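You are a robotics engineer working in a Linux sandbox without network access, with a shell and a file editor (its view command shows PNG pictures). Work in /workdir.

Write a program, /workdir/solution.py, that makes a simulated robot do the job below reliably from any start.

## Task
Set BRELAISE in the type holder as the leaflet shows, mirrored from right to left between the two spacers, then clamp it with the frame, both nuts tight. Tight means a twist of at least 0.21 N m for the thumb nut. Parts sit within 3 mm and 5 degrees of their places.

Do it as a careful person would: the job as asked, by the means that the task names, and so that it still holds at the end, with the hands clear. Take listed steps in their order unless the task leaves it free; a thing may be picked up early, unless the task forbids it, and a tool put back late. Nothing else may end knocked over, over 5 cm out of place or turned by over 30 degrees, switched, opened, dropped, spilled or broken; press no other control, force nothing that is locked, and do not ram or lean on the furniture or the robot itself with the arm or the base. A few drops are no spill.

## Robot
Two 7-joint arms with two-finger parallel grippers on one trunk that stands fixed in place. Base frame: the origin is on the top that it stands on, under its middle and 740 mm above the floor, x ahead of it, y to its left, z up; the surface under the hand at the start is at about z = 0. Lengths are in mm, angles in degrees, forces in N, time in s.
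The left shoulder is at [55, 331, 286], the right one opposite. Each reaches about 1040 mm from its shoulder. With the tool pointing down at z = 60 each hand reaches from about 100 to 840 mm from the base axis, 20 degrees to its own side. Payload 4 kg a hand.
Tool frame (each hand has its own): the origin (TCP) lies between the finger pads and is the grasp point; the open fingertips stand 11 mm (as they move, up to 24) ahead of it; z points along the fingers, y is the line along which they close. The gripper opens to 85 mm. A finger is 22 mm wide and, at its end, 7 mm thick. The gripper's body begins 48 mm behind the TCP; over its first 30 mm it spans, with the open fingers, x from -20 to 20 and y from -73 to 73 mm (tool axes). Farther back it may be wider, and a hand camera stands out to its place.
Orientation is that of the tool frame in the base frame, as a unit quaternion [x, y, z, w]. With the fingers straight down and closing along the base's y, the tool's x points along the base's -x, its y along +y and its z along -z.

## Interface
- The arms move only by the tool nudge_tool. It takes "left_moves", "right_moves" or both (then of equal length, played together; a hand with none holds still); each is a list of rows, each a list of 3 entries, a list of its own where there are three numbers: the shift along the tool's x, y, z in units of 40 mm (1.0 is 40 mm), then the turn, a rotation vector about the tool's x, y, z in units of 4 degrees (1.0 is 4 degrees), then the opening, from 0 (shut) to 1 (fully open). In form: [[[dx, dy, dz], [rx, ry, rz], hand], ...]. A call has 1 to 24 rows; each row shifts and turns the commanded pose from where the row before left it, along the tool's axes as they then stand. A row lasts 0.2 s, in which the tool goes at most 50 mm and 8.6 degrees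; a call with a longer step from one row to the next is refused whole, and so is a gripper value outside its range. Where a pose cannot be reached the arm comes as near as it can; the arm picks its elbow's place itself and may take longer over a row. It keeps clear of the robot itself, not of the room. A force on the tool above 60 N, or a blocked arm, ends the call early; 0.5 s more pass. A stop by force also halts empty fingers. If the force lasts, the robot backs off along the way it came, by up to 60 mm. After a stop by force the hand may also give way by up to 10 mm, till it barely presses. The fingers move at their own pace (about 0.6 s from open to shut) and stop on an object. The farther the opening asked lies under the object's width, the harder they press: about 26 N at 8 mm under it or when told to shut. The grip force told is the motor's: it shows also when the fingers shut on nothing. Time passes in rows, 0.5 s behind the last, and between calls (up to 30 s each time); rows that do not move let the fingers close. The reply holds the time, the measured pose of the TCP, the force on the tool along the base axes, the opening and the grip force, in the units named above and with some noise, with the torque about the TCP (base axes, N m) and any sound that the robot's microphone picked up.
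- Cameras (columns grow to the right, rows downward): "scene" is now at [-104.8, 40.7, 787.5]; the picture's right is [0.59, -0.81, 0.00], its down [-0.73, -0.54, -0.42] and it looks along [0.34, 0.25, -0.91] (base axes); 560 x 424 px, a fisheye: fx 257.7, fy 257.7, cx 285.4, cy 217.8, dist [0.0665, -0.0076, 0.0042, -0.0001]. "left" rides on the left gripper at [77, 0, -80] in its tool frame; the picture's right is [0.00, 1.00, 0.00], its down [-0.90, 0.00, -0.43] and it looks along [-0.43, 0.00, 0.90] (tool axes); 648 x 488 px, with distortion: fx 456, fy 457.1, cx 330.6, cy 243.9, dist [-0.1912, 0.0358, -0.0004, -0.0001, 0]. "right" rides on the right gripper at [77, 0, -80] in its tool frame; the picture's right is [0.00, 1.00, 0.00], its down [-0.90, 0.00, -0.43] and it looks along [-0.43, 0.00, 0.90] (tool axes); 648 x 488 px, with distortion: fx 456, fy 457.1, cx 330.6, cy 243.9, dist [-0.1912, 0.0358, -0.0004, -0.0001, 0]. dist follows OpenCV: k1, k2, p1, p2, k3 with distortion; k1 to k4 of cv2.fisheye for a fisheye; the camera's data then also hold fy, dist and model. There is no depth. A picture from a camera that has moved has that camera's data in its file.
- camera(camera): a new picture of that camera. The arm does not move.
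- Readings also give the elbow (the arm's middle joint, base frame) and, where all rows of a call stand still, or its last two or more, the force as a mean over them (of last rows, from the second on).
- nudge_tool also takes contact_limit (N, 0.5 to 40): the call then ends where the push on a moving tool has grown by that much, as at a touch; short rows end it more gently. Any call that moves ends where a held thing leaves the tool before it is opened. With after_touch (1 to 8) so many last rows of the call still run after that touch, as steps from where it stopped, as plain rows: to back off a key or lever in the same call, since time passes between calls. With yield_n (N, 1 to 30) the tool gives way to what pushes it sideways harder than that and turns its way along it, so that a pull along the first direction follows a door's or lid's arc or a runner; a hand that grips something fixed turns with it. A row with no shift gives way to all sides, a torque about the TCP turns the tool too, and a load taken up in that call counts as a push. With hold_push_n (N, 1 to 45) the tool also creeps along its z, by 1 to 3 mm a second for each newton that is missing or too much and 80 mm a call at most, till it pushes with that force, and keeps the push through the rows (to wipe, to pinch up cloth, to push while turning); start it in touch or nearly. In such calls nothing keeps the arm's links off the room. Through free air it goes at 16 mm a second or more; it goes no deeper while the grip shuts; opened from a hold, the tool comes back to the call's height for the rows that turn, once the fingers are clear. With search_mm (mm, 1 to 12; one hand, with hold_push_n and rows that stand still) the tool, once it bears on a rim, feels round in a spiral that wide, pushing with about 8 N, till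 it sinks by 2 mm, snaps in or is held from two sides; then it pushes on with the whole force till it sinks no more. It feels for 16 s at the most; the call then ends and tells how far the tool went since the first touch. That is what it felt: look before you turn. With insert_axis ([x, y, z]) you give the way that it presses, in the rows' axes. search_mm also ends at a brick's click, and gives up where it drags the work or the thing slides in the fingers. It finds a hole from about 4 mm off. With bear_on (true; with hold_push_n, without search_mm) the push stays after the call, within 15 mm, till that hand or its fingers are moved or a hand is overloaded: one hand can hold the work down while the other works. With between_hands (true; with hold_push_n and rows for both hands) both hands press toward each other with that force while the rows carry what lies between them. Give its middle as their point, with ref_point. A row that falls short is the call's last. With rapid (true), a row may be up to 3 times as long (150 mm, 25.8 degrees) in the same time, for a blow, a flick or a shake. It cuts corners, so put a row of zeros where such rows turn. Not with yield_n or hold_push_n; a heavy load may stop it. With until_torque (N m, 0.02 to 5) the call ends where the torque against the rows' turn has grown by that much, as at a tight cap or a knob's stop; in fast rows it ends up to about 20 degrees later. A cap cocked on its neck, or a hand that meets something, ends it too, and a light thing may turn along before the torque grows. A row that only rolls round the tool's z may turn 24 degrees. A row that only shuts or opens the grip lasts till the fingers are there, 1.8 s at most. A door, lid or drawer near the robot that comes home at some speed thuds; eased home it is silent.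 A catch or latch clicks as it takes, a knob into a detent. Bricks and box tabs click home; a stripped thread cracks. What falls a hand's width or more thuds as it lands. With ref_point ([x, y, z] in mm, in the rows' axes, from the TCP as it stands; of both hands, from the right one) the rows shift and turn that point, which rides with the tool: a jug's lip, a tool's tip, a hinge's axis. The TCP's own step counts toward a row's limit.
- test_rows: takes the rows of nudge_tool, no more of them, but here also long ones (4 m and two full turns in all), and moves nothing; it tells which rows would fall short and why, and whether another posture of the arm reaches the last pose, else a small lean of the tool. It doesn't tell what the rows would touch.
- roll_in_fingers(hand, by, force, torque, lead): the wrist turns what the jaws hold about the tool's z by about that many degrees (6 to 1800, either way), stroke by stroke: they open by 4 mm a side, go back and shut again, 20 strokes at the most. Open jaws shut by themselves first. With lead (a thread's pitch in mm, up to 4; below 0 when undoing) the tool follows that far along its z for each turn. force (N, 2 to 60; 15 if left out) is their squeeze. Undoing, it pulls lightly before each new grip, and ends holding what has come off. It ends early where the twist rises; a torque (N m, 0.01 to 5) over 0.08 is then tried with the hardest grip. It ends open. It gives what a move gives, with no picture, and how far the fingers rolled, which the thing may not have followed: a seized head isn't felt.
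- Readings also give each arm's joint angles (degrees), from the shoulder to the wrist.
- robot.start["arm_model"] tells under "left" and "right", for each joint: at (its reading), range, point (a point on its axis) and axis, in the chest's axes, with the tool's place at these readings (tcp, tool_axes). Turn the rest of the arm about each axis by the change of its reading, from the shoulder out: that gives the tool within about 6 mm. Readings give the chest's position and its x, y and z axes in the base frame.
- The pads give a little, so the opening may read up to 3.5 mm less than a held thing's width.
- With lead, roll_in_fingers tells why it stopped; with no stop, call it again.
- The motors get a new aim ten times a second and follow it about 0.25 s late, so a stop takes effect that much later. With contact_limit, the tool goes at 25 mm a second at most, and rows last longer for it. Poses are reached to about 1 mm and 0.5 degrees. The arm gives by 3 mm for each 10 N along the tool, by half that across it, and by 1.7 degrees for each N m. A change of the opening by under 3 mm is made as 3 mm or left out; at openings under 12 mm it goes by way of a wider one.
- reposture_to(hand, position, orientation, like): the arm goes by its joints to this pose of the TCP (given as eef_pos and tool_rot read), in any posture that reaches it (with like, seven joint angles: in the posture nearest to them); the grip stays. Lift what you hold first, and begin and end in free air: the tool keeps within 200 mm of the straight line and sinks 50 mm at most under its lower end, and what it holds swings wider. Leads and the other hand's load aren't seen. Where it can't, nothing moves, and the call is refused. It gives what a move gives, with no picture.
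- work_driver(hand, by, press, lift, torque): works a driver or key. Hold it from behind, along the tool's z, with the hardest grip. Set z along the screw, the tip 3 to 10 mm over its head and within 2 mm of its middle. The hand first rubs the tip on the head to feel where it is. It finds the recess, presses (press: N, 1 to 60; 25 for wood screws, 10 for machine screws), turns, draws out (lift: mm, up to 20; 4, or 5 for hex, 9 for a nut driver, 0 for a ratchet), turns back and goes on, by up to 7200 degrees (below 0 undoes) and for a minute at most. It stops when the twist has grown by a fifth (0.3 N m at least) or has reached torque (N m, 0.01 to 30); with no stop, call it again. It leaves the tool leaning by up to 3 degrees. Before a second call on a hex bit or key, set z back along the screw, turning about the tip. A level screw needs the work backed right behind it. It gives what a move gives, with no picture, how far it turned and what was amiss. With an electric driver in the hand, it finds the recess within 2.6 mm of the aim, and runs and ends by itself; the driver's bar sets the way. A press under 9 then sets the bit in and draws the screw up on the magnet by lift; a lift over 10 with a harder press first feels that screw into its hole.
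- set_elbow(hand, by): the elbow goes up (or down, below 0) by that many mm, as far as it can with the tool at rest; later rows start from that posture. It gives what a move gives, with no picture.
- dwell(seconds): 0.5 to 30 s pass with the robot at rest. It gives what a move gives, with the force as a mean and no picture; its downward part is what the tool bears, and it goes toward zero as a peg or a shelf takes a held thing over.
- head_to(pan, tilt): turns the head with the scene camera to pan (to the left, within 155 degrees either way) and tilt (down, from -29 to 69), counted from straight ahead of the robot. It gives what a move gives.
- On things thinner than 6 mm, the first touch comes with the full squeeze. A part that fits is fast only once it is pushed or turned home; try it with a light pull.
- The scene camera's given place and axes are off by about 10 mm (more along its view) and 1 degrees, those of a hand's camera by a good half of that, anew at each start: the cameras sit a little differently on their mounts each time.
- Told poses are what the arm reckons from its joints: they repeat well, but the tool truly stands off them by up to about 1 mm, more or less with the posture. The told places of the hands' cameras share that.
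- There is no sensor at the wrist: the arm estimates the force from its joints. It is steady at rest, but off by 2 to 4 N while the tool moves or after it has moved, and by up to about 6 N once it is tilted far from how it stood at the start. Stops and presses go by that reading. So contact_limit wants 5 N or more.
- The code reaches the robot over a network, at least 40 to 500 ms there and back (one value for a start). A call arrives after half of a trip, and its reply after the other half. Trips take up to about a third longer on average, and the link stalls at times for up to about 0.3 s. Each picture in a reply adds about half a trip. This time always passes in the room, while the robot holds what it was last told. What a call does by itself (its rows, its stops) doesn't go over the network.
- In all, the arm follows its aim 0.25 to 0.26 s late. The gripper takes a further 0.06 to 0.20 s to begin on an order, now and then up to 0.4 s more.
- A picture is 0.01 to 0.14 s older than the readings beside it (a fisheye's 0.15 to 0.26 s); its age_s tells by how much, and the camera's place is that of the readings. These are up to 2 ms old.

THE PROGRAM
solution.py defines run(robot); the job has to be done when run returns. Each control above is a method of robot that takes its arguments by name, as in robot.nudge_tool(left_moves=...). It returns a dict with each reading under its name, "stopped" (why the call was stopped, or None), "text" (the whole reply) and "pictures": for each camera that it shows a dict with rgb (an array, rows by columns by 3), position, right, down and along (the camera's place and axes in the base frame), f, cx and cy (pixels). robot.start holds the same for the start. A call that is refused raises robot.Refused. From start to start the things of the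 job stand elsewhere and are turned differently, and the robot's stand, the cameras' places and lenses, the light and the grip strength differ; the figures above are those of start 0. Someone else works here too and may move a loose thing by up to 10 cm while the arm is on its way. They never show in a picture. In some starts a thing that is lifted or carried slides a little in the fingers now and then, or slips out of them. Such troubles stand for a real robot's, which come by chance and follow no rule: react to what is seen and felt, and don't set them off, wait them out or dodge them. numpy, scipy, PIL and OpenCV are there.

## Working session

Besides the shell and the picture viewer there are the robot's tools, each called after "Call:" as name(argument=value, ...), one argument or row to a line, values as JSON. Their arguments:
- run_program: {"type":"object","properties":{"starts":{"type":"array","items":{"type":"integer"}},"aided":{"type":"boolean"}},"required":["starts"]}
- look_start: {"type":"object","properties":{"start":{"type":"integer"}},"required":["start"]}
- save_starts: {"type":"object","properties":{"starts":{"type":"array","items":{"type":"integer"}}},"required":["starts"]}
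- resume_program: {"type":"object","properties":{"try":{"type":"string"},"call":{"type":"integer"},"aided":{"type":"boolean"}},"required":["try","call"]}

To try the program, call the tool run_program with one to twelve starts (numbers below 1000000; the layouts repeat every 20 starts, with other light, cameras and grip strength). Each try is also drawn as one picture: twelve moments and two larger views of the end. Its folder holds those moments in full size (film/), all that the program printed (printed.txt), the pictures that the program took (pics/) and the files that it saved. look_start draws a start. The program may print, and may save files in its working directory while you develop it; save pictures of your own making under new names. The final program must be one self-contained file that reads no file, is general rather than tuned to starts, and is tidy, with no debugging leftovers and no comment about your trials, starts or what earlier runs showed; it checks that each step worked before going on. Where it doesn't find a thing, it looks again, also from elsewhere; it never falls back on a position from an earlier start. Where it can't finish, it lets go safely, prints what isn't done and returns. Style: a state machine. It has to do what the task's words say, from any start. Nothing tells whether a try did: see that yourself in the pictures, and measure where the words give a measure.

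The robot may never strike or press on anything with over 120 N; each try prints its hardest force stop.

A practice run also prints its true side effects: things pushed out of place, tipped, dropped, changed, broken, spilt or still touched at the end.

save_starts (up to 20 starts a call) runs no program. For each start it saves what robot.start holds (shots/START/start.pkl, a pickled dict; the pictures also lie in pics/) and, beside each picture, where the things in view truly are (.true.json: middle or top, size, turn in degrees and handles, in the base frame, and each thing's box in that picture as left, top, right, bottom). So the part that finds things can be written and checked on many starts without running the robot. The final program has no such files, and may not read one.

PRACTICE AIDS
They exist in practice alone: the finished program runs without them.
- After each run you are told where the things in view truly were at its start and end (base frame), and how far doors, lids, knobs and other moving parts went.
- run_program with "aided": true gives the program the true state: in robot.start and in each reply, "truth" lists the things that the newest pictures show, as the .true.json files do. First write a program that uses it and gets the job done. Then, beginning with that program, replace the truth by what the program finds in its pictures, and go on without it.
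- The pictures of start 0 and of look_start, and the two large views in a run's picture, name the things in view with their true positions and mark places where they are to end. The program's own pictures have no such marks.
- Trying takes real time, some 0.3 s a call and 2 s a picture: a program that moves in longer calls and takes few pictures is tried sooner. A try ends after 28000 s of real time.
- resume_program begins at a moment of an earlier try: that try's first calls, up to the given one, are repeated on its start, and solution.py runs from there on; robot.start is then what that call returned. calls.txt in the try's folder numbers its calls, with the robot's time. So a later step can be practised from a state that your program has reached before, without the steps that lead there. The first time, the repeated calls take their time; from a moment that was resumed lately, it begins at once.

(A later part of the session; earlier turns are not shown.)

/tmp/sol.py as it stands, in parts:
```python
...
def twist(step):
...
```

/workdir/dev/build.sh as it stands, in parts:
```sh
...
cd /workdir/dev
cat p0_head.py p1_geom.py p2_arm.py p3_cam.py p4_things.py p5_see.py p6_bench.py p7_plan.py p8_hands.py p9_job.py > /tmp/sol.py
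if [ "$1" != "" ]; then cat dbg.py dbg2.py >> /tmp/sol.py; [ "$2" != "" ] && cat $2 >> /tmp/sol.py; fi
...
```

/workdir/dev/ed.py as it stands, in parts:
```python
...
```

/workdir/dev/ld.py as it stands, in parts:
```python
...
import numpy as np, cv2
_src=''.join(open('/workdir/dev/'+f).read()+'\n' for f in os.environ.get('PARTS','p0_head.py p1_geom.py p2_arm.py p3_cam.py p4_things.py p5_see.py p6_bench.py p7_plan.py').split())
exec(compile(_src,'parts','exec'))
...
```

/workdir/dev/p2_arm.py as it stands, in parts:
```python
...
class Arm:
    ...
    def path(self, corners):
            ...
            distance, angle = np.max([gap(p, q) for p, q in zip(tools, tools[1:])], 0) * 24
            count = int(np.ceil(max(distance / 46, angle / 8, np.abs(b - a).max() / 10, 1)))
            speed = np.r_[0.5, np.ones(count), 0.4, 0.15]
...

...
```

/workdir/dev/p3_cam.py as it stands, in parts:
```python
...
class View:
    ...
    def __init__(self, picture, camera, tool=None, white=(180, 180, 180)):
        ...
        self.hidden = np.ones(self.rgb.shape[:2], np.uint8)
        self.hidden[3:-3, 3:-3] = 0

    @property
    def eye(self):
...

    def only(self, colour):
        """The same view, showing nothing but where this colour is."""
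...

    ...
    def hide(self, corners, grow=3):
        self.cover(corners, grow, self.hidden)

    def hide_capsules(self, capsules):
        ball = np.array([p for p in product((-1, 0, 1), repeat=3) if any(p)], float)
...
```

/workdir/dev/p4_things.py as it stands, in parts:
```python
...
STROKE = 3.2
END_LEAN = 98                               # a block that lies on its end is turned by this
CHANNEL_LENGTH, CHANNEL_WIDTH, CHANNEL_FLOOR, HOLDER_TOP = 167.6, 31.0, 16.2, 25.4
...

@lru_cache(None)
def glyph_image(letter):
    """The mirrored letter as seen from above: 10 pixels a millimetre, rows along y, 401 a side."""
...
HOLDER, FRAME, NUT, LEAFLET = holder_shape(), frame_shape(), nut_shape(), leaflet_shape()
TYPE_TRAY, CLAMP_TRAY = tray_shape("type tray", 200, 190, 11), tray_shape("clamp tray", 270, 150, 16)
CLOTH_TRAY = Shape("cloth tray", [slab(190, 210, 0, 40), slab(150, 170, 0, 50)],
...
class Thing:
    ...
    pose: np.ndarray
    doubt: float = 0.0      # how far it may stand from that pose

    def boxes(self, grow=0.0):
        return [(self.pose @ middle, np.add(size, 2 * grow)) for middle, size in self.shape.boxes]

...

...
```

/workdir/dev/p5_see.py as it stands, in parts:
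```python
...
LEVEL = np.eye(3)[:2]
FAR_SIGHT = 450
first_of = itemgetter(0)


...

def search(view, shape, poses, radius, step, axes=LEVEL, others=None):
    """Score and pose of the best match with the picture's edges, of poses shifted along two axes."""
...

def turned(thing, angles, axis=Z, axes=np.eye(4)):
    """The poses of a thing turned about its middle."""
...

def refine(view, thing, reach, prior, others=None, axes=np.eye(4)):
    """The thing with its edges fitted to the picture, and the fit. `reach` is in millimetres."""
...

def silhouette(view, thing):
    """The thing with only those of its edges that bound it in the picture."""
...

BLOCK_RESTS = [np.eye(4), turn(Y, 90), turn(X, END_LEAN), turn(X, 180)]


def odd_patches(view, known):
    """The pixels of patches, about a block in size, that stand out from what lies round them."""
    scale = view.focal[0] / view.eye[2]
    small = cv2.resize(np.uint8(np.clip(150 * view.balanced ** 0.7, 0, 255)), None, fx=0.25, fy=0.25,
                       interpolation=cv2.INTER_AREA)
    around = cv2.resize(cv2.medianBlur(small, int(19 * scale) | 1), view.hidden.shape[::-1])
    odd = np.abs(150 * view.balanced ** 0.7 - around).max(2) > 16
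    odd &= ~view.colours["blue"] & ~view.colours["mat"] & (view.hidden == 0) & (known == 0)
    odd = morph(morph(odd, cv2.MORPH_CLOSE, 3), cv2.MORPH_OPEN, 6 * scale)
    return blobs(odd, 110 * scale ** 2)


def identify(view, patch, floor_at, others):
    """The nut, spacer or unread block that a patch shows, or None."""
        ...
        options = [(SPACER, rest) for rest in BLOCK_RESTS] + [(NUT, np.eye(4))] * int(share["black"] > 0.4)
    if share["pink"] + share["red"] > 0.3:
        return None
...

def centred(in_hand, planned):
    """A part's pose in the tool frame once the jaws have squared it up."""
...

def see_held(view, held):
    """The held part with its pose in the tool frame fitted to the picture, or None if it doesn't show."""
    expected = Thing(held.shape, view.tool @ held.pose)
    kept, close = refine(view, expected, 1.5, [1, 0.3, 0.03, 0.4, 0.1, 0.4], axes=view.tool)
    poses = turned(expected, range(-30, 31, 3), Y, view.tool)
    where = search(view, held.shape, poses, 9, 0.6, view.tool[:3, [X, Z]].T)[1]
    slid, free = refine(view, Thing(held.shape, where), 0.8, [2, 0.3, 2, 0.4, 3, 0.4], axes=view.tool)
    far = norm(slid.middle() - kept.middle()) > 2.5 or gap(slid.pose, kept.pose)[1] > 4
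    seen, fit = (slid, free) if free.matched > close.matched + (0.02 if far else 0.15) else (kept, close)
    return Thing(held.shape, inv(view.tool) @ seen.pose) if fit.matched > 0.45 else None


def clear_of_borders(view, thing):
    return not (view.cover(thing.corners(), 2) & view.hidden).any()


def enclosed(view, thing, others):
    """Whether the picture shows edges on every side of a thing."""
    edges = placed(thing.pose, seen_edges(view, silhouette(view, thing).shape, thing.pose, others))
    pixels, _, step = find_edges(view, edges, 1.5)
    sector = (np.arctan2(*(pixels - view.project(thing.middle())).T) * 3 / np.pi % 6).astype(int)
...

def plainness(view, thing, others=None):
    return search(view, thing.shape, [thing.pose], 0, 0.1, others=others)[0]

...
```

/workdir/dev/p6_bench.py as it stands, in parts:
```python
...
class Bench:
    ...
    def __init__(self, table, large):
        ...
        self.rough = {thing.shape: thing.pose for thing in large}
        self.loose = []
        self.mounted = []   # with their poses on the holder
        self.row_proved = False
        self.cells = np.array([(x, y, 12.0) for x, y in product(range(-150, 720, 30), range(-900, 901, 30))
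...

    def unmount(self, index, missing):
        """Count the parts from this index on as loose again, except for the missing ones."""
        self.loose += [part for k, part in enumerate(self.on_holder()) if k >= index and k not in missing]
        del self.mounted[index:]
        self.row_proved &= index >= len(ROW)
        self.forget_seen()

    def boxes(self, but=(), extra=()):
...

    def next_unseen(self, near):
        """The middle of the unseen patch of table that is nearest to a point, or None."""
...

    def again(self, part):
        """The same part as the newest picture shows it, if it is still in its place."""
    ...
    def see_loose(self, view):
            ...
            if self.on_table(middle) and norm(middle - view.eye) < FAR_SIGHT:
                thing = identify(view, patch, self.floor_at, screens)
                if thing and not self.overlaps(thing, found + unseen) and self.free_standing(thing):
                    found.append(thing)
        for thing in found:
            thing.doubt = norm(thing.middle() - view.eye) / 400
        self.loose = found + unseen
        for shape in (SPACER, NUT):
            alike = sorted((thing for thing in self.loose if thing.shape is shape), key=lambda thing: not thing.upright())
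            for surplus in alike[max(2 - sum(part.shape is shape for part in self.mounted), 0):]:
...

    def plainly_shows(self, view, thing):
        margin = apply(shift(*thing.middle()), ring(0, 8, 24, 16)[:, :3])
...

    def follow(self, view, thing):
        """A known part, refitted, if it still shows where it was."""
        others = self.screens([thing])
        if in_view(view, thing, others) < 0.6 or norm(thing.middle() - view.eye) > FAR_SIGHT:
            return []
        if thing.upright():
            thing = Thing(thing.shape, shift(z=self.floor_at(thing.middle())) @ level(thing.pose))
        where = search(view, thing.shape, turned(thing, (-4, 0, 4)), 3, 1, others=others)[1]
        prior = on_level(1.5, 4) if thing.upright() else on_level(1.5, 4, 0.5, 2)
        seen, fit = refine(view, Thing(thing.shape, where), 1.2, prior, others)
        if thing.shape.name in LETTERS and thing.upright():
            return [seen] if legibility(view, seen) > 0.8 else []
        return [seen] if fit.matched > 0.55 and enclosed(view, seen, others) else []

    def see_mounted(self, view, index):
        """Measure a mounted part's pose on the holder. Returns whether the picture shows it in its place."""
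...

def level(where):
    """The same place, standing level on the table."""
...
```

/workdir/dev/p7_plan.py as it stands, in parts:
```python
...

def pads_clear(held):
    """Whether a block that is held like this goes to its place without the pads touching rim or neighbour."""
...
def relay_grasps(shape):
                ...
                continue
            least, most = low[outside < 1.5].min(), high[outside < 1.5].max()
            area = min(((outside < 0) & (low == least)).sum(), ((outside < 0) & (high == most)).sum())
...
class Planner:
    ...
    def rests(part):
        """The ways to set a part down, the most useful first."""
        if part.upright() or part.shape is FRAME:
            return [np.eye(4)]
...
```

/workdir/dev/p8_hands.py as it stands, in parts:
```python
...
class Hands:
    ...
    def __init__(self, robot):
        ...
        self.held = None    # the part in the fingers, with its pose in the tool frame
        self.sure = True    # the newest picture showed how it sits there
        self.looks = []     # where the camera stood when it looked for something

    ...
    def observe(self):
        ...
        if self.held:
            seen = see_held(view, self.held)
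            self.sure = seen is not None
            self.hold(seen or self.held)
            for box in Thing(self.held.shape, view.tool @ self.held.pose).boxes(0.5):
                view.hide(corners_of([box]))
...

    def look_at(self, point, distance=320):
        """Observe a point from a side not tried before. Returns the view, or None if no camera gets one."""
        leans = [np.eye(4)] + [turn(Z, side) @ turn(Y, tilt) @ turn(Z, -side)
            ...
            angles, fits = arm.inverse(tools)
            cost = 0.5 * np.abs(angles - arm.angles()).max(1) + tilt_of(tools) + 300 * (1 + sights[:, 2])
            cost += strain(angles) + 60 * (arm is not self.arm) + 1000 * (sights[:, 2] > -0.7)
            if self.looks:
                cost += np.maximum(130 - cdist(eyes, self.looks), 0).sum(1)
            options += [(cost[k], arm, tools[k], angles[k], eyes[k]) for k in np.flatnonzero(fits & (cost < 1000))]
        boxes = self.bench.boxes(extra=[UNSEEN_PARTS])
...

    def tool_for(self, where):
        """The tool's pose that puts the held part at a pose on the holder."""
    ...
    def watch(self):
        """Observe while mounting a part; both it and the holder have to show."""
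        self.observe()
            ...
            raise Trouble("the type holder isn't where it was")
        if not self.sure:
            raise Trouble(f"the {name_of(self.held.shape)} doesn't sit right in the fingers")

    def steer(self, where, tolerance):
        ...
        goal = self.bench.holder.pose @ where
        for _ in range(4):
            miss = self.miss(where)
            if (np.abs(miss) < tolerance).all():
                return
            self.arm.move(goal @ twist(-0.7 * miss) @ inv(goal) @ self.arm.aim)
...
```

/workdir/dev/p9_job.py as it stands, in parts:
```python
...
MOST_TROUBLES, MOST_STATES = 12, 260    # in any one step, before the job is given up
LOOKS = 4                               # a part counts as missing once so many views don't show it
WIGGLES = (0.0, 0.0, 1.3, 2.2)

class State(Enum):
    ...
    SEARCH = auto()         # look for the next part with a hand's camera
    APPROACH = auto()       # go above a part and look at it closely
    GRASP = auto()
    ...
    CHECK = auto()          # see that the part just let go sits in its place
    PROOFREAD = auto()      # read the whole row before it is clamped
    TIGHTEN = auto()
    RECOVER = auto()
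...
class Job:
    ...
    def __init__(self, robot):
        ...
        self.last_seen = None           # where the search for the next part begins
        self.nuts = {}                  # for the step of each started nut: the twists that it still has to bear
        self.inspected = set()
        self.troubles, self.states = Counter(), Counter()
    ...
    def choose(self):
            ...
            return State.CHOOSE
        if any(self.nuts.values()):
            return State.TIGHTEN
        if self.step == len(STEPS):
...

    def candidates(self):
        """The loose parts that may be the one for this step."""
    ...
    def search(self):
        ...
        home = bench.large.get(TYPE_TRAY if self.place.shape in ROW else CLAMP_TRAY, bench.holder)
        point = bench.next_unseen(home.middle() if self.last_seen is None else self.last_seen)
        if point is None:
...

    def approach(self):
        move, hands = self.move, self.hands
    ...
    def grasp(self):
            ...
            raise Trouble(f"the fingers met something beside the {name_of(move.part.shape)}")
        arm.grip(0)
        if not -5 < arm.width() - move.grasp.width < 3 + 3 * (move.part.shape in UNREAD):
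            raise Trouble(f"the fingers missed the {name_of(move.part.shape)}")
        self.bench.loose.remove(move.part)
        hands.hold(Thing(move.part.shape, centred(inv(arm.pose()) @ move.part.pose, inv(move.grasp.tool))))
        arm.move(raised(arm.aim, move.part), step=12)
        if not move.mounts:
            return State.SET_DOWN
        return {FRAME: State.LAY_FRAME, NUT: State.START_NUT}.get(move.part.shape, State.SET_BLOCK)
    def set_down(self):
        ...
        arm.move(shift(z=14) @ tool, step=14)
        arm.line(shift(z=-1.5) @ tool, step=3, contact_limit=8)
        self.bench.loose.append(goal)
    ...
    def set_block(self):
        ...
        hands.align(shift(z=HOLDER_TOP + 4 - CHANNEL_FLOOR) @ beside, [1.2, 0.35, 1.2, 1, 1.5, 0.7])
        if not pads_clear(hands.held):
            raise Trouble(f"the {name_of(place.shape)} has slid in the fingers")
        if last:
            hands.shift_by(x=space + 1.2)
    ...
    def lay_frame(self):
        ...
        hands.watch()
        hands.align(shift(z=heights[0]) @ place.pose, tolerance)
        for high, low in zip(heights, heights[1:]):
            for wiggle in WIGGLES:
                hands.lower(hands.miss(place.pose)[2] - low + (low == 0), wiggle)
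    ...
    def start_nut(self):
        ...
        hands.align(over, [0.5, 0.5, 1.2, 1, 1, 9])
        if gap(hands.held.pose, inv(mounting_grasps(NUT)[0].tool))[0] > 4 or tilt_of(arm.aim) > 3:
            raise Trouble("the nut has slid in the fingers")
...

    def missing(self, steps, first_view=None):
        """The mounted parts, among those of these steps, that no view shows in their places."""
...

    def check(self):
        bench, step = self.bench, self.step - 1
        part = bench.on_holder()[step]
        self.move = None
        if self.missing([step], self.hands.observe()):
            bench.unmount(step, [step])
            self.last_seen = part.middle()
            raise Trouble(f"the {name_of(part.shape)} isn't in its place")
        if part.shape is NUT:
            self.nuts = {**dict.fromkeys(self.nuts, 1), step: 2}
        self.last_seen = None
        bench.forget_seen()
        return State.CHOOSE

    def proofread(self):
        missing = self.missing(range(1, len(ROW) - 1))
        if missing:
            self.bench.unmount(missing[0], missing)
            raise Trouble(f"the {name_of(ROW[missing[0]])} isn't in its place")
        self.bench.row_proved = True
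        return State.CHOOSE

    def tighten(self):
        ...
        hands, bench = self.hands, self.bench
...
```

View /tmp/a.png

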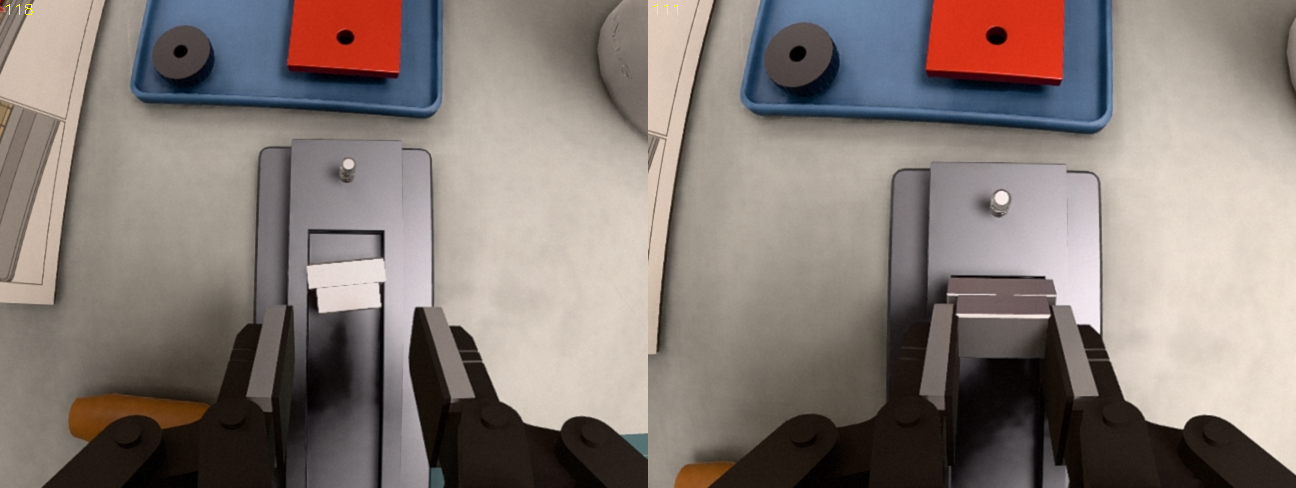

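```bash
cd /workdir; cp -r dev dev_bak2; cd dev; python - <<'E'
from ed import *
# ---- search / refine for several views
cut('p5_see.py','def search(view, shape','def turned(','''def edge_scores(view, shape, poses, offsets, axes, step, others):
    """For each pose and each offset along the axes, how plainly the picture shows the shape's edges there."""
    worth = view.worth(round(1.2 * step * view.scale(apply(poses[0], [shape.middle])[0])) / 2)
    rows, columns = view.hidden.shape
    scores = np.zeros((len(poses), len(offsets)))
    for k, where in enumerate(poses):
        edges = placed(where, seen_edges(view, shape, where, others))
        if len(edges) < 10:
            continue
        pixels, ahead, *moved = view.project(edges[:, :3] + np.stack(np.broadcast_arrays(0, edges[:, 3:], *axes)))
        side = np.rint(np.arctan2(*(ahead - pixels).T * [[1], [-1]]) * 8 / np.pi).astype(int) % 8
        column, row = np.rint(pixels + np.tensordot(offsets, moved - pixels, 1)).astype(int).transpose(2, 0, 1)
        scores[k] = worth[side, np.clip(row, 0, rows - 1) * columns + np.clip(column, 0, columns - 1)].mean(1)
    return scores


def search(views, shape, poses, radius, step, axes=LEVEL, others=None):
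    """Score and pose of the best match with the edges in one or more views, of poses shifted along the axes."""
    ticks = np.arange(-(radius // step), radius // step + 1) * step
    offsets = np.array([offset for offset in product(ticks, repeat=len(axes)) if norm(offset) <= radius])
    scores = np.mean([edge_scores(view, shape, poses, offsets, axes, step, others) for view in np.atleast_1d(views)], 0)
    best, offset = np.unravel_index(scores.argmax(), scores.shape)
    return scores.max(), shift(*offsets[offset] @ axes) @ poses[best]


''')
cut('p5_see.py','def refine(view, thing','def silhouette','''def refine(views, thing, reach, prior, others=None, axes=np.eye(4)):
    """The thing with its edges fitted to one or more views, and the fit. `reach` is in millimetres."""
    views = np.atleast_1d(views)
    pivot = pose(axes[:3, :3], thing.middle())
    start = inv(pivot) @ thing.pose
    edges = [seen_edges(view, thing.shape, thing.pose, others) for view in views]
    if sum(map(len, edges)) < 10:
        return thing, Fit(np.zeros(6), 0.0, 0, np.array(prior))

    def model(values):
        errors = np.r_[0, 0, 0, values[6:]].reshape(-1, 3)
        return [(view, placed(shift(*error) @ pivot @ twist(values) @ start, seen))
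                for view, seen, error in zip(views, edges, errors)]

    first = max(2.0, reach * views[0].scale(thing.middle()))
    fit = fit_edges(model, [*prior] + [ARM_ERROR] * 3 * (len(views) - 1),
                    np.geomspace(first, 1.5, 3 + (first > 5)).tolist() + [1.5])
    return replace(thing, pose=pivot @ twist(fit.values) @ start), fit


''')
sub('p5_see.py',"FAR_SIGHT = 450\n","FAR_SIGHT = 450\nARM_ERROR = 0.3     # how far the true places of two views may stand off the told ones\n")
sub('p3_cam.py',"        self.hidden[3:-3, 3:-3] = 0\n","        self.hidden[3:-3, 3:-3] = 0\n        self.blurred = {}\n")
sub('p3_cam.py','''    def only(self, colour):''','''    def worth(self, blur):
        """The steps, spread by `blur` pixels, as a score for each direction and pixel."""
        if blur not in self.blurred:
            steps, spot = self.steps, np.ones((2 * int(blur + 0.4) + 1,) * 2, np.uint8)
            if blur > 0.7:
                steps = np.array([(cv2.dilate(image, spot) + cv2.GaussianBlur(image, (0, 0), blur)) / 2 for image in steps])
            self.blurred[blur] = ((steps - 0.5 * steps.mean(0) - 0.12) * (self.hidden == 0)).reshape(8, -1)
        return self.blurred[blur]

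    def only(self, colour):''')
sub('p3_cam.py',"        self.cover(corners, grow, self.hidden)\n","        self.cover(corners, grow, self.hidden)\n        self.blurred.clear()\n")
sub('p4_things.py',"    doubt: float = 0.0      # how far it may stand from that pose\n","    doubt: float = 0.0      # how far it may stand from that pose\n    guessed: bool = False   # what it is and how it lies rest on a single view\n")
sub('p4_things.py',"END_LEAN = 98 ","END_LEAN = 105")
cut('p5_see.py','BLOCK_RESTS =','def odd_patches','''BLOCK_RESTS = [np.eye(4), turn(Y, 90), turn(X, END_LEAN), turn(X, 180)]
NUT_RESTS = [np.eye(4), turn(Y, 90)]


def leanings(shape):
    """Turns that, together with a turn about the vertical, bring a part near any attitude."""
    if shape is NUT:
        return turn(Y, range(15, 91, 15))
    return [turn(Y, tilt) @ turn(Z, side) for tilt in range(18, 180, 18)
            for side in np.linspace(0, 180, int(10 * np.sin(np.radians(tilt))), endpoint=False)]


''')
cut('p5_see.py','def identify(view','def centred','''def colour_share(views, thing, colour):
    """The share of a thing's outline that has this colour."""
    covers = [view.cover(thing.corners()) * (view.hidden == 0) for view in views]
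    return sum((cover * view.colours[colour]).sum() for view, cover in zip(views, covers)) / (1 + np.sum(covers))


def right_colour(views, thing):
    if thing.shape is NUT:
        return colour_share(views, thing, "black") > 0.4
    return (colour_share(views, thing, "brass") > 0.2) != (thing.shape is SPACER)


def likely_parts(views, shapes, places, spread, others, leaning=False):
    """Parts that the views may show near these places of a floor, each with its fit, the plainest first."""
    rough = []
    for shape, place in product(shapes, places):
        for rest in leanings(shape) if leaning else NUT_RESTS if shape is NUT else BLOCK_RESTS:
            yaws = range(0, 360 if abs(rest[2, 2]) < 0.99 else shape.period, 15 if leaning else 12)
            poses = shift(*place) @ shift(z=6 * leaning) @ turn(Z, yaws) @ shape.lying(rest)
            score, where = search(views, shape, poses, spread, 2.0 + leaning, np.eye(3)[:2 + leaning], others)
            rough.append((score, Thing(shape, where)))
    fitted = []
    for _, thing in sorted(rough, key=first_of)[-4 * len(views):]:
        prior = [3, 3, 3, 10, 10, 10] if leaning else on_level(2, 8) if thing.upright() else on_level(2, 8, 0.7, 3)
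        if leaning:
            thing = refine(views, thing, 3.5, prior, others)[0]
        thing, fit = refine(views, thing, 2, prior, others)
        if right_colour(views, thing) and others.distance(apply(thing.pose, thing.shape.edges[:, :3])).min() > -2.5:
            fitted.append((plainness(views, thing, others), thing, fit))
    return sorted(fitted, key=first_of, reverse=True)


def guess(view, patch, floor_at, others):
    """The nut, spacer or unread block that a patch of one view seems to show, or None."""
    ground = view.ground(patch, 14)
    middle = ground.mean(0)
    shapes = UNREAD if view.at(view.colours["brass"], patch).mean() > 0.3 else [SPACER, NUT]
    spread = np.clip(np.ptp(ground, axis=0).max() / 2 - 6, 9, 24)
    for score, thing, fit in likely_parts([view], shapes, [(*middle[:2], floor_at(middle))], spread, others):
        cover = view.cover(thing.corners(), 1)
        fills = view.at(cover, patch).sum() / cover.sum()
        if (score > 0.22 and fit.matched > 0.55 and fills > 0.38 and clear_of_borders(view, thing)
                and enclosed(view, thing, others)):
            return replace(thing, guessed=True)
    return None


def identify(views, shapes, places, spread, others):
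    """The part that several views agree on near one of these places, or None."""
    options = likely_parts(views, shapes, places, spread, others)
    if not options or options[0][2].matched < 0.7:
        options += likely_parts(views, shapes[:1], places[:1], spread, others, leaning=True)
    options = [(score, thing) for score, thing, fit in options if fit.matched > 0.55 and fit.shown > 60]
    return max(options, key=first_of, default=(0, None))[1]


''')
cut('p5_see.py','def see_held','def clear_of_borders','''def see_held(view, held):
    """The held part with its pose in the tool frame fitted to the picture, or None if it doesn't show.

    The frame may slide and turn in the fingers. Of a small part only the way down can be told.
    """
    expected = Thing(held.shape, view.tool @ held.pose)
    if held.shape is FRAME:
        poses = turned(expected, range(-30, 31, 3), Y, view.tool)
        slid = search(view, FRAME, poses, 9, 0.6, view.tool[:3, [X, Z]].T)[1]
        priors = [1, 0.3, 0.3, 0.4, 0.3, 0.4], [2, 0.3, 2, 0.4, 3, 0.4]
    else:
        slid = search(view, held.shape, [shift(z=-2.5) @ expected.pose], 4, 0.4, np.eye(3)[2:])[1]
        priors = [[0.1, 0.3, 0.1, 0.4, 0.1, 0.4]] * 2
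    (kept, close), (moved, free) = (refine(view, Thing(held.shape, where), 1.0, prior, axes=view.tool)
                                    for where, prior in zip((expected.pose, slid), priors))
    seen, fit = (moved, free) if free.matched > close.matched + 0.1 else (kept, close)
    return Thing(held.shape, inv(view.tool) @ seen.pose) if fit.matched > 0.45 else None


''')
sub('p5_see.py','''def plainness(view, thing, others=None):
    return search(view, thing.shape''','''def plainness(views, thing, others=None):
    return search(views, thing.shape''')
E
cat >> ld.py <<'E'

def true_things(p):
    out=[]
    for t in p.get('truth') or []:
        out.append(t)
    return out
E
python - <<'E'
from ld import *
p=loadp(pk('016_start9',111))
for t in p['truth']: print(t)
E
```

```text
{'name': 'type holder', 'centre': [270.0, -137.0, 22.0], 'size': [250.0, 158.0, 44.0], 'yaw': -87.0, 'tilt': 0, 'foot_top_z': [0.0, 44.0]}
{'name': 'letter b block', 'centre': [333.0, 158.0, 16.0], 'size': [18.0, 30.0, 23.0], 'yaw': 159.0, 'tilt': 0, 'foot_top_z': [4.0, 27.0]}
{'name': 'letter r block', 'centre': [281.0, 72.0, 16.0], 'size': [19.0, 30.0, 23.0], 'yaw': -88.0, 'tilt': 0, 'foot_top_z': [4.0, 27.0]}
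{'name': 'letter e block', 'centre': [275.0, 205.0, 16.0], 'size': [17.0, 30.0, 23.0], 'yaw': 86.0, 'tilt': 0, 'foot_top_z': [4.0, 27.0]}
{'name': 'letter l block', 'centre': [278.0, 164.0, 16.0], 'size': [16.0, 30.0, 23.0], 'yaw': -88.0, 'tilt': 0, 'foot_top_z': [4.0, 27.0]}
{'name': 'letter a block', 'centre': [338.0, 212.0, 16.0], 'size': [21.0, 30.0, 23.0], 'yaw': -88.0, 'tilt': 0, 'foot_top_z': [4.0, 27.0]}
{'name': 'letter s block', 'centre': [216.0, 208.0, 16.0], 'size': [18.0, 30.0, 23.0], 'yaw': -88.0, 'tilt': 0, 'foot_top_z': [4.0, 27.0]}
{'name': 'letter e block', 'centre': [342.0, 74.0, 16.0], 'size': [17.0, 30.0, 23.0], 'yaw': -88.0, 'tilt': 0, 'foot_top_z': [4.0, 27.0]}
{'name': 'blank spacer', 'centre': [219.0, 116.0, 14.0], 'size': [14.0, 30.0, 20.0], 'yaw': -88.0, 'tilt': 0, 'foot_top_z': [4.0, 24.0]}
{'name': 'blank spacer', 'centre': [235.0, -211.0, 47.0], 'size': [14.0, 30.0, 20.0], 'yaw': 93.0, 'tilt': 31, 'foot_top_z': [35.0, 59.0]}
{'name': 'clamp frame', 'centre': [242.0, -417.0, 19.0], 'size': [244.0, 50.0, 6.0], 'yaw': -90.0, 'tilt': 0, 'foot_top_z': [16.0, 22.0]}
{'name': 'thumb nut', 'centre': [318.0, -302.0, 12.0], 'size': [28.0, 28.0, 15.0], 'yaw': -159.0, 'tilt': 0, 'foot_top_z': [4.0, 19.0]}
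{'name': 'thumb nut', 'centre': [313.0, -427.0, 12.0], 'size': [28.0, 28.0, 15.0], 'yaw': -90.0, 'tilt': 0, 'foot_top_z': [4.0, 19.0]}
{'name': 'type clamp tray', 'centre': [270.0, -417.0, 8.0], 'size': [270.0, 150.0, 16.0], 'yaw': -90.0, 'tilt': 0, 'foot_top_z': [0.0, 16.0]}
{'name': 'foil type leaflet', 'centre': [469.0, -390.0, 133.0], 'size': [420.0, 193.0, 265.0], 'yaw': -90.0, 'tilt': 0, 'foot_top_z': [0.0, 265.0]}
{'name': 'letter p block', 'centre': [280.0, 118.0, 16.0], 'size': [17.0, 30.0, 23.0], 'yaw': -88.0, 'tilt': 0, 'foot_top_z': [4.0, 27.0]}
```

```bash
cd /workdir/dev; cat > held_stats.py <<'E'
from ld import *
import re,sys
for run in sys.argv[1:]:
    out=[];first=None;line=''
    for f in sorted(glob.glob('../runs/%s/p0*.pkl'%run)):
        p=pickle.load(open(f,'rb')); e=p['extra']; h=f[:-4].split('_')[-1]
        if h=='scene': continue
        if not e['held']:
            if first is not None: out.append(line)
            first=None; continue
        r=p['reading']; T=pose(Rotation.from_quat(r[h+'_tool_rot']).as_matrix(),r[h+'_eef_pos'])
        if first is None: first=th(e['held']); line='%s@%s:'%(first.shape.name[:2],f.split('/p')[-1][1:4]); last=None
        t=Thing(first.shape,T@first.pose); c=t.middle()
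        tr=min((q for q in p['truth'] or [] if any(w in q['name'] for w in ('block','spacer','nut','frame'))),key=lambda q:norm(c-q['centre']),default=None)
        if not tr: continue
        d=(np.array(tr['centre'])-c)@T[:3,:3]; dt=tr['tilt']-np.degrees(np.arccos(t.pose[2,2]))
        s=' (%.0f,%.0f,%.0f)'%(d[0],d[2],dt)
        if (norm(d[[0,2]])>1.7 or abs(dt)>2.5) and (last is None or norm(np.r_[d,dt/2]-last)>1.5): line+=s; last=np.r_[d,dt/2]
    print(run,' '.join(l if '(' in l else l[:1] for l in out))
E
python held_stats.py 015_start3 015_start5 015_start13 015_start15 016_start0 016_start4 016_start5 016_start8 016_start9 016_start13 016_start15 016_start17
```

```text
015_start3 s B R E L A I I S S E s fr@329: (-6,-0,-0) (-7,2,3) nu@354: (0,4,-0) (0,5,-1) (-2,9,-1) n n n nu@453: (2,2,4) (2,6,4) (-5,9,4)
015_start5 s B b bl@112: (-0,4,-7) b b bl@163: (0,-2,-5) bl@185: (1,-2,-9) bl@200: (1,-2,-6)
015_start13 s B R E L@123: (2,-1,-0) A I S S S E s s fr@329: (0,-3,4) nu@355: (-0,-3,-1)
015_start15 s B R E L A A I I S S E s s fr@362: (-7,-1,-0) nu@384: (0,2,-1) (-1,3,-1) nu@412: (-2,0,-1) (-0,2,-1) (0,3,-2)
016_start0 s sp@067: (0,4,-92) s B b bl@152: (-1,2,3) bl@172: (-1,2,1) R E
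016_start4 sp@030: (-3,-1,-174) s B@062: (-0,3,1) R E@095: (0,2,1) bl@125: (-2,3,7) b bl@176: (-3,1,3) L@196: (0,2,1) A I S E
016_start5 s sp@062: (-3,3,-96)
016_start8 s s B R E L A I S E s
016_start9 s s s s B B@171: (0,-1,3) (-1,-1,-3) B@207: (-0,2,1) B@237: (0,2,-1) B@260: (-0,3,1) B
016_start13 s B R E L@115: (2,-1,-0) A A I S S E s f n n n
016_start15 s B R E L A A I S E s fr@245: (-7,-1,-0) (1,7,-1) n n
016_start17 
```

```bash
cd /workdir/dev; python - <<'E'
from ed import *
f='p6_bench.py'
sub(f,"        self.loose = []\n","        self.loose = []\n        self.hints = []     # points where something showed that could not be told\n")
sub(f,'''    def unmount(self, index, missing):
        """Count the parts from this index on as loose again, except for the missing ones."""
        self.loose += [part for k, part in enumerate(self.on_holder()) if k >= index and k not in missing]
        del self.mounted[index:]
        self.row_proved &= index >= len(ROW)
        self.forget_seen()
''','''    def unmount(self, missing):
        """Forget the missing ones of the mounted parts, and count those that came after them as loose again."""
        first = min(missing)
        self.loose += [part for step, part in enumerate(self.on_holder()) if step > first and step not in missing]
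        del self.mounted[first:]
        self.row_proved &= first > len(ROW)
''')
cut(f,'    def next_unseen','    def again','''    def next_hint(self, near):
        """A point to study, once the table has been seen well beyond it; else None."""
        nearest = min(norm(self.cells[self.unseen] - near, axis=1), default=np.inf)
        self.hints.sort(key=lambda hint: -norm(hint - near))
        return self.hints.pop() if self.hints and norm(self.hints[-1] - near) + 120 < nearest else None

    def next_unseen(self, near):
        """The middle of the unseen patch of table that is nearest to a point, or None."""
        cells = self.cells[self.unseen]
        if not len(cells):
            return None
        nearest = cells[norm(cells - near, axis=1).argmin()]
        self.unseen &= norm(self.cells - nearest, axis=1) > 45
        return cells[norm(cells - nearest, axis=1) < 110].mean(0)

    def forget_seen(self):
        self.unseen[:] = True
        self.hints = []

''')
sub(f,'''                thing = identify(view, patch, self.floor_at, screens)
                if thing and not self.overlaps(thing, found + unseen) and self.free_standing(thing):
                    found.append(thing)
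''','''                thing = guess(view, patch, self.floor_at, screens)
                if thing and not self.overlaps(thing, found + unseen) and self.free_standing(thing):
                    found.append(thing)
                elif part_like(view, patch) and all(norm(hint - middle) > 20 for hint in self.hints):
                    self.hints.append(middle)
''')
cut(f,'        for shape in (SPACER, NUT):\n            alike','    def plainly_shows','''        self.hints = [hint for hint in self.hints if all(norm(hint - thing.middle()) > 18 for thing in self.loose)]

    def study(self, views, point):
        """Tell from several views what lies at a point."""
        self.loose = [thing for thing in self.loose if not thing.guessed or norm((thing.middle() - point)[:2]) > 18]
        self.hints = [hint for hint in self.hints if norm((hint - point)[:2]) > 18]
        brass = np.mean([view.at(view.colours["brass"], view.project(point + ring(0, 0, 6, 12)[:, :3])) for view in views])
        shapes = UNREAD if brass > 0.3 else [SPACER, NUT]
        self.add(views, shapes, [(*point[:2], self.floor_at(point))], 16)

    def search_holder(self, views, shape):
        """Look in several views for a part that has fallen on the holder."""
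        if shape.name in LETTERS:
            shape = min(UNREAD, key=lambda block: abs(block.width - shape.width))
        places = [(x, 0, CHANNEL_FLOOR) for x in range(-72, 73, 36)]
        places += [(x, 0, HOLDER_TOP) for x in range(-108, 109, 36)]
        self.add(views, [shape], apply(self.holder.pose, places), 24)

    def add(self, views, shapes, places, spread):
        known = [thing for thing in self.loose if not thing.guessed] + self.on_holder()
        for view, thing in product(views, known):
            for box in thing.boxes():
                view.hide(corners_of([box]), 1)
        others = Boxes([box for thing in [self.holder, *known] for box in thing.boxes()])
        thing = identify(views, shapes, places, spread, others)
        if thing and not self.overlaps(thing, known):
            self.loose = [other for other in self.loose if not self.overlaps(thing, [other])] + [thing]

''')
cut(f,'    def follow(self','    def see_mounted','''    def follow(self, view, thing):
        """A known part, refitted, if it still shows where it was."""
        others = self.screens([thing])
        if in_view(view, thing, others) < 0.6 or norm(thing.middle() - view.eye) > FAR_SIGHT:
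            return []
        where = search(view, thing.shape, turned(thing, (-3, 0, 3)), 3, 1, others=others)[1]
        seen, fit = refine(view, replace(thing, pose=where), 1.2, on_level(1.5, 4, 0.02, 0.02), others)
        if thing.shape.name in LETTERS and thing.upright():
            return [seen] if legibility(view, seen) > 0.8 else []
        if thing.guessed:
            return [seen] if fit.matched > 0.55 and enclosed(view, seen, others) else []
        return [seen if fit.matched > 0.5 else thing] if fit.matched > 0.35 else []

''')
cut(f,'    def see_mounted','def level(','''    def see_mounted(self, views, index):
        """Measure a mounted part's pose on the holder. Returns whether the views show it in its place."""
        parts, axes = self.on_holder(), self.holder.pose
        shape = parts.pop(index).shape
        place = place_of(index).pose
        others = Boxes([box for other in [self.holder, *parts] for box in other.boxes()])
        if shape is NUT:
            where = search(views, shape, [axes @ shift(z=6) @ place], 8, 0.5, np.eye(3)[2:], others)[1]
            prior, limits = [0.3, 0.3, 2, 0.1, 0.1, 0.1], [2, 2, 14, 2, 2, 2]
        elif shape is FRAME:
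            where, prior, limits = axes @ place, [1, 1, 2, 1, 1, 0.5], [2, 2, 1.8, 3, 0.8, 1]
        else:
            where = search(views, shape, [axes @ place], 3.5, 0.5, axes[None, :3, X], others)[1]
            prior, limits = [1, 0.4, 0.1, 0.1, 0.1, 1], [2.7, 1.5, 1, 2, 2, 4]
        seen, fit = refine(views, Thing(shape, where), 2 if shape is FRAME else 0.8, prior, others, axes)
        if shape.name in LETTERS:
            there = max(legibility(view, refine(view, seen, 0.8, on_level(0.5, 1))[0]) for view in views) > 0.75
        else:
            there = fit.matched > 0.5 and fit.shown > 25
        if there and (np.abs(untwist(inv(axes @ place) @ seen.pose)) < limits).all():
            self.mounted[index] = Thing(shape, inv(axes) @ seen.pose)
            return True
        return False

    def find_frame(self, view):
        mask = morph(view.colours["red"], cv2.MORPH_OPEN, 3)
        if mask.sum() < 1500 * (view.focal[0] / view.eye[2]) ** 2 or any(part.shape is FRAME for part in self.mounted):
            return []
        middle = np.median(view.ground(np.argwhere(mask)[::7, ::-1], 20), 0)
        options = []
        lies = [(FRAME_REST if self.floor_at(middle) == TRAY_FLOOR else 0, 0.05, 0.03), (12, 8, 4), (32, 8, 4)]
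        for bottom, *freedom in lies if self.on_table(middle) else ():
            _, frame = fit_region(view, FRAME, "red", bottom + FRAME_THICKNESS, middle, 110)
            if frame:
                frame.pose = search(view, FRAME, shift(z=bottom) @ turned(frame, np.arange(-2, 2.1, 0.5)), 8, 1.3)[1]
                frame = refine(view, frame, 2.5, on_level(3, 2, *freedom))[0]
                frame.pose = search(view, FRAME_ENDS, [frame.pose @ shift(x) for x in range(-70, 71)], 0, 1)[1]
                frame, fit = refine(view, frame, 2.5, on_level(3, 2, *freedom))
                ends = refine(view, Thing(FRAME_ENDS, frame.pose), 0.5, on_level(0.1, 0.05))[1]
                options.append((fit.matched * (ends.matched > 0.45 and ends.shown > 15), frame))
                if options[-1][0] > 0.7:
                    break
        matched, frame = max(options, key=first_of, default=(0, None))
        return [frame] if matched > 0.6 and in_view(view, frame) > 0.55 else []


''')
sub('p4_things.py',"TYPE_TRAY, CLAMP_TRAY = tray","FRAME_ENDS = replace(FRAME, edges=FRAME.edges[np.abs(FRAME.edges[:, 3]) < 0.7])\nTYPE_TRAY, CLAMP_TRAY = tray")
sub('p5_see.py','''    if share["pink"]''' if 0 else 'def colour_share(','''def part_like(view, patch):
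    """Whether a patch lies wholly in the picture and has the size and colour of a small part."""
    size = np.ptp(view.ground(patch, 14), axis=0).max()
    cut_off = view.at(cv2.dilate(view.hidden, np.ones((7, 7), np.uint8)), patch).any()
    return 18 < size < 60 and not cut_off and view.at(view.colours["pink"] | view.colours["red"], patch).mean() < 0.3


def colour_share(''')
sub('p5_see.py','''    ground = view.ground(patch, 14)
    middle = ground.mean(0)
''','''    if view.at(view.colours["pink"] | view.colours["red"], patch).mean() > 0.3:
        return None
    ground = view.ground(patch, 14)
    middle = ground.mean(0)
''')

# ---- plan
sub('p7_plan.py',"least, most = low[outside < 1.5].min(), high[outside < 1.5].max()","least, most = low[outside < 2.5].min(), high[outside < 2.5].max()")
cut('p7_plan.py','def pads_clear','@lru_cache(None)\ndef relay_grasps')
sub('p7_plan.py','''        if part.upright() or part.shape is FRAME:''','''        if part.upright() or part.shape in (FRAME, NUT):''')
sub('p2_arm.py',"count = int(np.ceil(max(distance / 46, angle / 8,","count = int(np.ceil(max(distance / (46 if self.load is None else 24), angle / 8,")

# ---- hands
f='p8_hands.py'
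sub(f,"        self.sure = True    # the newest picture showed how it sits there\n","")
sub(f,'''            seen = see_held(view, self.held)
            self.sure = seen is not None
            self.hold(seen or self.held)
''','''            self.hold(see_held(view, self.held) or self.held)
''')
sub(f,'''        if not self.sure:
            raise Trouble(f"the {name_of(self.held.shape)} doesn't sit right in the fingers")
''','''        if not self.holds():
            raise Trouble(f"the {name_of(self.held.shape)} has slipped out of the fingers")
''')
sub(f,'''"""Observe while mounting a part; both it and the holder have to show."""''','''"""Observe while mounting a part; the holder has to show."""''')
sub(f,"def look_at(self, point, distance=320):\n        \"\"\"Observe a point from a side not tried before. Returns the view, or None if no camera gets one.\"\"\"",
 "def look_at(self, point, distance=320, slant=0):\n        \"\"\"Observe a point from a side not tried lately. Returns the view, or None if no camera gets one.\"\"\"")
sub(f,'''            cost = 0.5 * np.abs(angles - arm.angles()).max(1) + tilt_of(tools) + 300 * (1 + sights[:, 2])
            cost += strain(angles) + 60 * (arm is not self.arm) + 1000 * (sights[:, 2] > -0.7)
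            if self.looks:
                cost += np.maximum(130 - cdist(eyes, self.looks), 0).sum(1)
''','''            slants = np.degrees(np.arccos(-sights[:, 2]))
            cost = 0.5 * np.abs(angles - arm.angles()).max(1) + tilt_of(tools) + 0.05 * (slants - slant) ** 2
            cost += strain(angles) + 60 * (arm is not self.arm) + 1000 * (slants > 46)
            for age, eye in enumerate(reversed(self.looks)):
                cost += np.maximum(0.4 * distance + 3 * slant - norm(eyes - eye, axis=1), 0) * (1.5 if age < 2 else 0.3)
''')
sub(f,'''    def tool_for(self''','''    def look_round(self, point, distance):
        """Views of a point from three sides, brought into line with one another by the holder where it shows."""
        views = [(self.look_at(point, distance, 32), self.bench.holder.pose) for _ in range(3)]
        views = [(view, holder) for view, holder in views if view]
        if len(views) < 2:
            raise Trouble("no camera gets a look there")
        for view, holder in views if apart(shift(*point), self.bench.holder.pose) < 60 else ():
            view.camera = self.bench.holder.pose @ inv(holder) @ view.camera
        return [view for view, _ in views]

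    def tool_for(self''')

# ---- job
f='p9_job.py'
sub(f,"LOOKS = 4                               # a part counts as missing once so many views don't show it\n","")
sub(f,"    APPROACH = auto()","    STUDY = auto()          # look from several sides at what one view leaves in doubt\n    APPROACH = auto()")
sub(f,"    PROOFREAD = auto()      # read the whole row before it is clamped\n","    INSPECT = auto()        # go over the whole holder: before it is clamped, and after a mishap\n")
sub(f,"        self.nuts = {} ","        self.suspect = None             # the point to study\n        self.lost = []                  # the shapes of parts that may have fallen on the holder\n        self.in_doubt = False           # whether the mounted parts may have been disturbed\n        self.nuts = {} ")
sub(f,"self.inspected = set()","self.trays_seen = set()")
cut(f,'        if any(self.nuts.values()):\n            return State.TIGHTEN','    def candidates','''        strays = bench.in_the_way()
        if self.lost or not strays and (self.in_doubt or self.step == len(ROW) and not bench.row_proved):
            return State.INSPECT
        if any(self.nuts.values()) and not strays:
            return State.TIGHTEN
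        if self.step == len(STEPS):
            return State.FINISH
        parts, goal = self.candidates(), self.goal
        if strays:
            parts, goal = strays[:1], goal if len(strays) == 1 and strays[0] in parts and not self.in_doubt else None
        if not parts:
            return State.SEARCH
        for thing in bench.loose:
            if thing.guessed and min(norm(thing.middle() - part.middle()) for part in parts) < 45:
                self.suspect = thing.middle()
                return State.STUDY
        for tray in bench.doubtful_beside(parts + [self.goal]):
            if tray.shape not in self.trays_seen:
                self.trays_seen.add(tray.shape)
                self.hands.look_at(tray.middle(), 330)
                return State.CHOOSE
        self.move = self.planner.best_move(parts, goal, self.hands.arm)
        return State.APPROACH

''')
cut(f,'        point = bench.next_unseen(','    def approach','''        near = home.middle() if self.last_seen is None else self.last_seen
        self.suspect = bench.next_hint(near)
        if self.suspect is not None:
            return State.STUDY
        point = bench.next_unseen(near)
        if point is None:
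            bench.forget_seen()
            self.lost = [self.place.shape]
            raise Trouble(f"the {name_of(self.place.shape)} isn't to be seen")
        self.hands.look_at(point)
        return State.CHOOSE

    def study(self):
        self.bench.study(self.hands.look_round(self.suspect, 200), self.suspect)
        return State.CHOOSE

''')
sub(f,'''        arm.grip(0)
        if not -5 < arm.width() - move.grasp.width < 3 + 3 * (move.part.shape in UNREAD):
''','''        arm.grip(0)
        for _ in range(2):
            if move.mounts and move.part.shape in ROW and abs(arm.width() - FOOT) < 2:
                arm.grip(move.opening)
                arm.line(shift(z=1.5) @ arm.aim)
                arm.grip(0)
        if not -5 < arm.width() - move.grasp.width < (3 if move.mounts else 7):
''')
sub(f,'''        for _ in range(4):
            part = Thing(hands.held.shape''','''        for _ in range(4):
            if not hands.holds():
                raise Trouble(f"the {name_of(hands.held.shape)} has slipped out of the fingers")
            part = Thing(hands.held.shape''')
sub(f,"arm.line(shift(z=-1.5) @ tool, step=3, contact_limit=8)","arm.line(shift(z=-3) @ tool, step=3, contact_limit=8)")
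sub(f,'''        if not pads_clear(hands.held):
            raise Trouble(f"the {name_of(place.shape)} has slid in the fingers")
''','''        self.in_doubt = True
''')
sub(f,'''        hands.align(shift(z=heights[0]) @ place.pose, tolerance)
''','''        hands.align(shift(z=heights[0]) @ place.pose, tolerance)
        self.in_doubt = True
''')
sub(f,"gap(hands.held.pose, inv(mounting_grasps(NUT)[0].tool))[0] > 4 or tilt_of(arm.aim) > 3:","gap(hands.held.pose, inv(mounting_grasps(NUT)[0].tool))[0] > 5:")
cut(f,'    def missing(self','    def tighten','''    def check(self):
        bench, step = self.bench, self.step - 1
        self.move = None
        self.in_doubt = not bench.see_mounted([self.hands.observe()], step) or bool(bench.holder.doubt)
        if STEPS[step] is NUT:
            self.nuts = {**dict.fromkeys(self.nuts, 1), step: 2}
        self.last_seen = None
        bench.forget_seen()
        return State.CHOOSE

    def inspect(self):
        """Find what has fallen on the holder; with nothing in the way, see that each mounted part is in its place."""
        bench = self.bench
        views = self.hands.look_round(bench.holder.pose[:3, 3] + [0, 0, HOLDER_TOP], 250)
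        missing = [step for step in range(len(ROW) * (self.step > len(ROW)), self.step) if not bench.see_mounted(views, step)]
        while self.lost:
            bench.search_holder(views, self.lost.pop())
        if bench.holder.doubt or missing and bench.in_the_way():
            return State.CHOOSE
        if missing:
            views = self.hands.look_round(bench.on_holder()[missing[0]].middle(), 200)
            missing = [step for step in missing if not bench.see_mounted(views, step)]
        if missing:
            self.last_seen = bench.on_holder()[missing[0]].middle()
            self.lost = [STEPS[step] for step in missing if STEPS[step] is not FRAME]
            self.nuts = {step: twists for step, twists in self.nuts.items() if step < missing[0]}
            bench.unmount(missing)
            bench.forget_seen()
            raise Trouble(f"the {name_of(STEPS[missing[0]])} isn't in its place")
        self.in_doubt, bench.row_proved = False, self.step >= len(ROW)
        return State.CHOOSE

''')
cut(f,'        if not bench.see_mounted(hands.observe(), step)','        height = bench.mounted','''        if not bench.see_mounted([hands.observe()], step) or bench.holder.doubt:
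            self.in_doubt = not self.in_doubt and self.troubles[self.step] % 2 == 0
            if self.in_doubt:
                raise Trouble("the nut doesn't show on its stud")
''')
sub(f,'''            self.last_seen = arm.aim[:3, 3]
            self.bench.forget_seen()
''','''            self.last_seen = arm.aim[:3, 3] * [1, 1, 0]
            self.bench.forget_seen()
            if apart(arm.aim, self.bench.holder.pose) < 260:
                self.in_doubt, self.lost = True, [hands.held.shape] * (hands.held.shape is not FRAME)
''')
E
grep -n "def tighten" -A 28 p9_job.py | head -40
```

```text
308:    def tighten(self):
309-        """Turn a nut until it bears the tightening torque, and see that it then lies on the frame."""
310-        hands, bench = self.hands, self.bench
311-        step = max(step for step, twists in self.nuts.items() if twists)
312-        arm, tool = self.planner.roller(bench.on_holder()[step], hands.arm)
313-        hands.engage(arm)
314-        arm.opening = 2 * NUT_RADIUS + 14
315-        hands.go(shift(z=HOVER) @ tool)
316-        before = bench.on_holder()[step].pose
317-        if not bench.see_mounted([hands.observe()], step) or bench.holder.doubt:
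318-            self.in_doubt = not self.in_doubt and self.troubles[self.step] % 2 == 0
319-            if self.in_doubt:
320-                raise Trouble("the nut doesn't show on its stud")
321-        height = bench.mounted[step].pose[2, 3] - place_of(step).pose[2, 3]
322-        stud = bench.holder.pose @ shift(z=max(height, 0)) @ place_of(step).pose
323-        tool = shift(*stud[:3, 3] - before[:3, 3]) @ tool
324-        arm.move(shift(z=22) @ tool, step=14)
325-        arm.expect(arm.line(tool, step=5, contact_limit=10))
326-        twisted = hands.roll(10 * 144)
327-        hands.release(2)
328-        if twisted and self.nuts[step] == 1 and height > 2.5:
329-            raise Trouble("the nut binds before it reaches the frame")
330-        self.nuts[step] = self.nuts[step] - 1 if twisted else 2
331-        return State.CHOOSE
332-
333-    def recover(self):
334-        hands, arm = self.hands, self.hands.arm
335-        if not self.bench:
336-            return State.SURVEY
```

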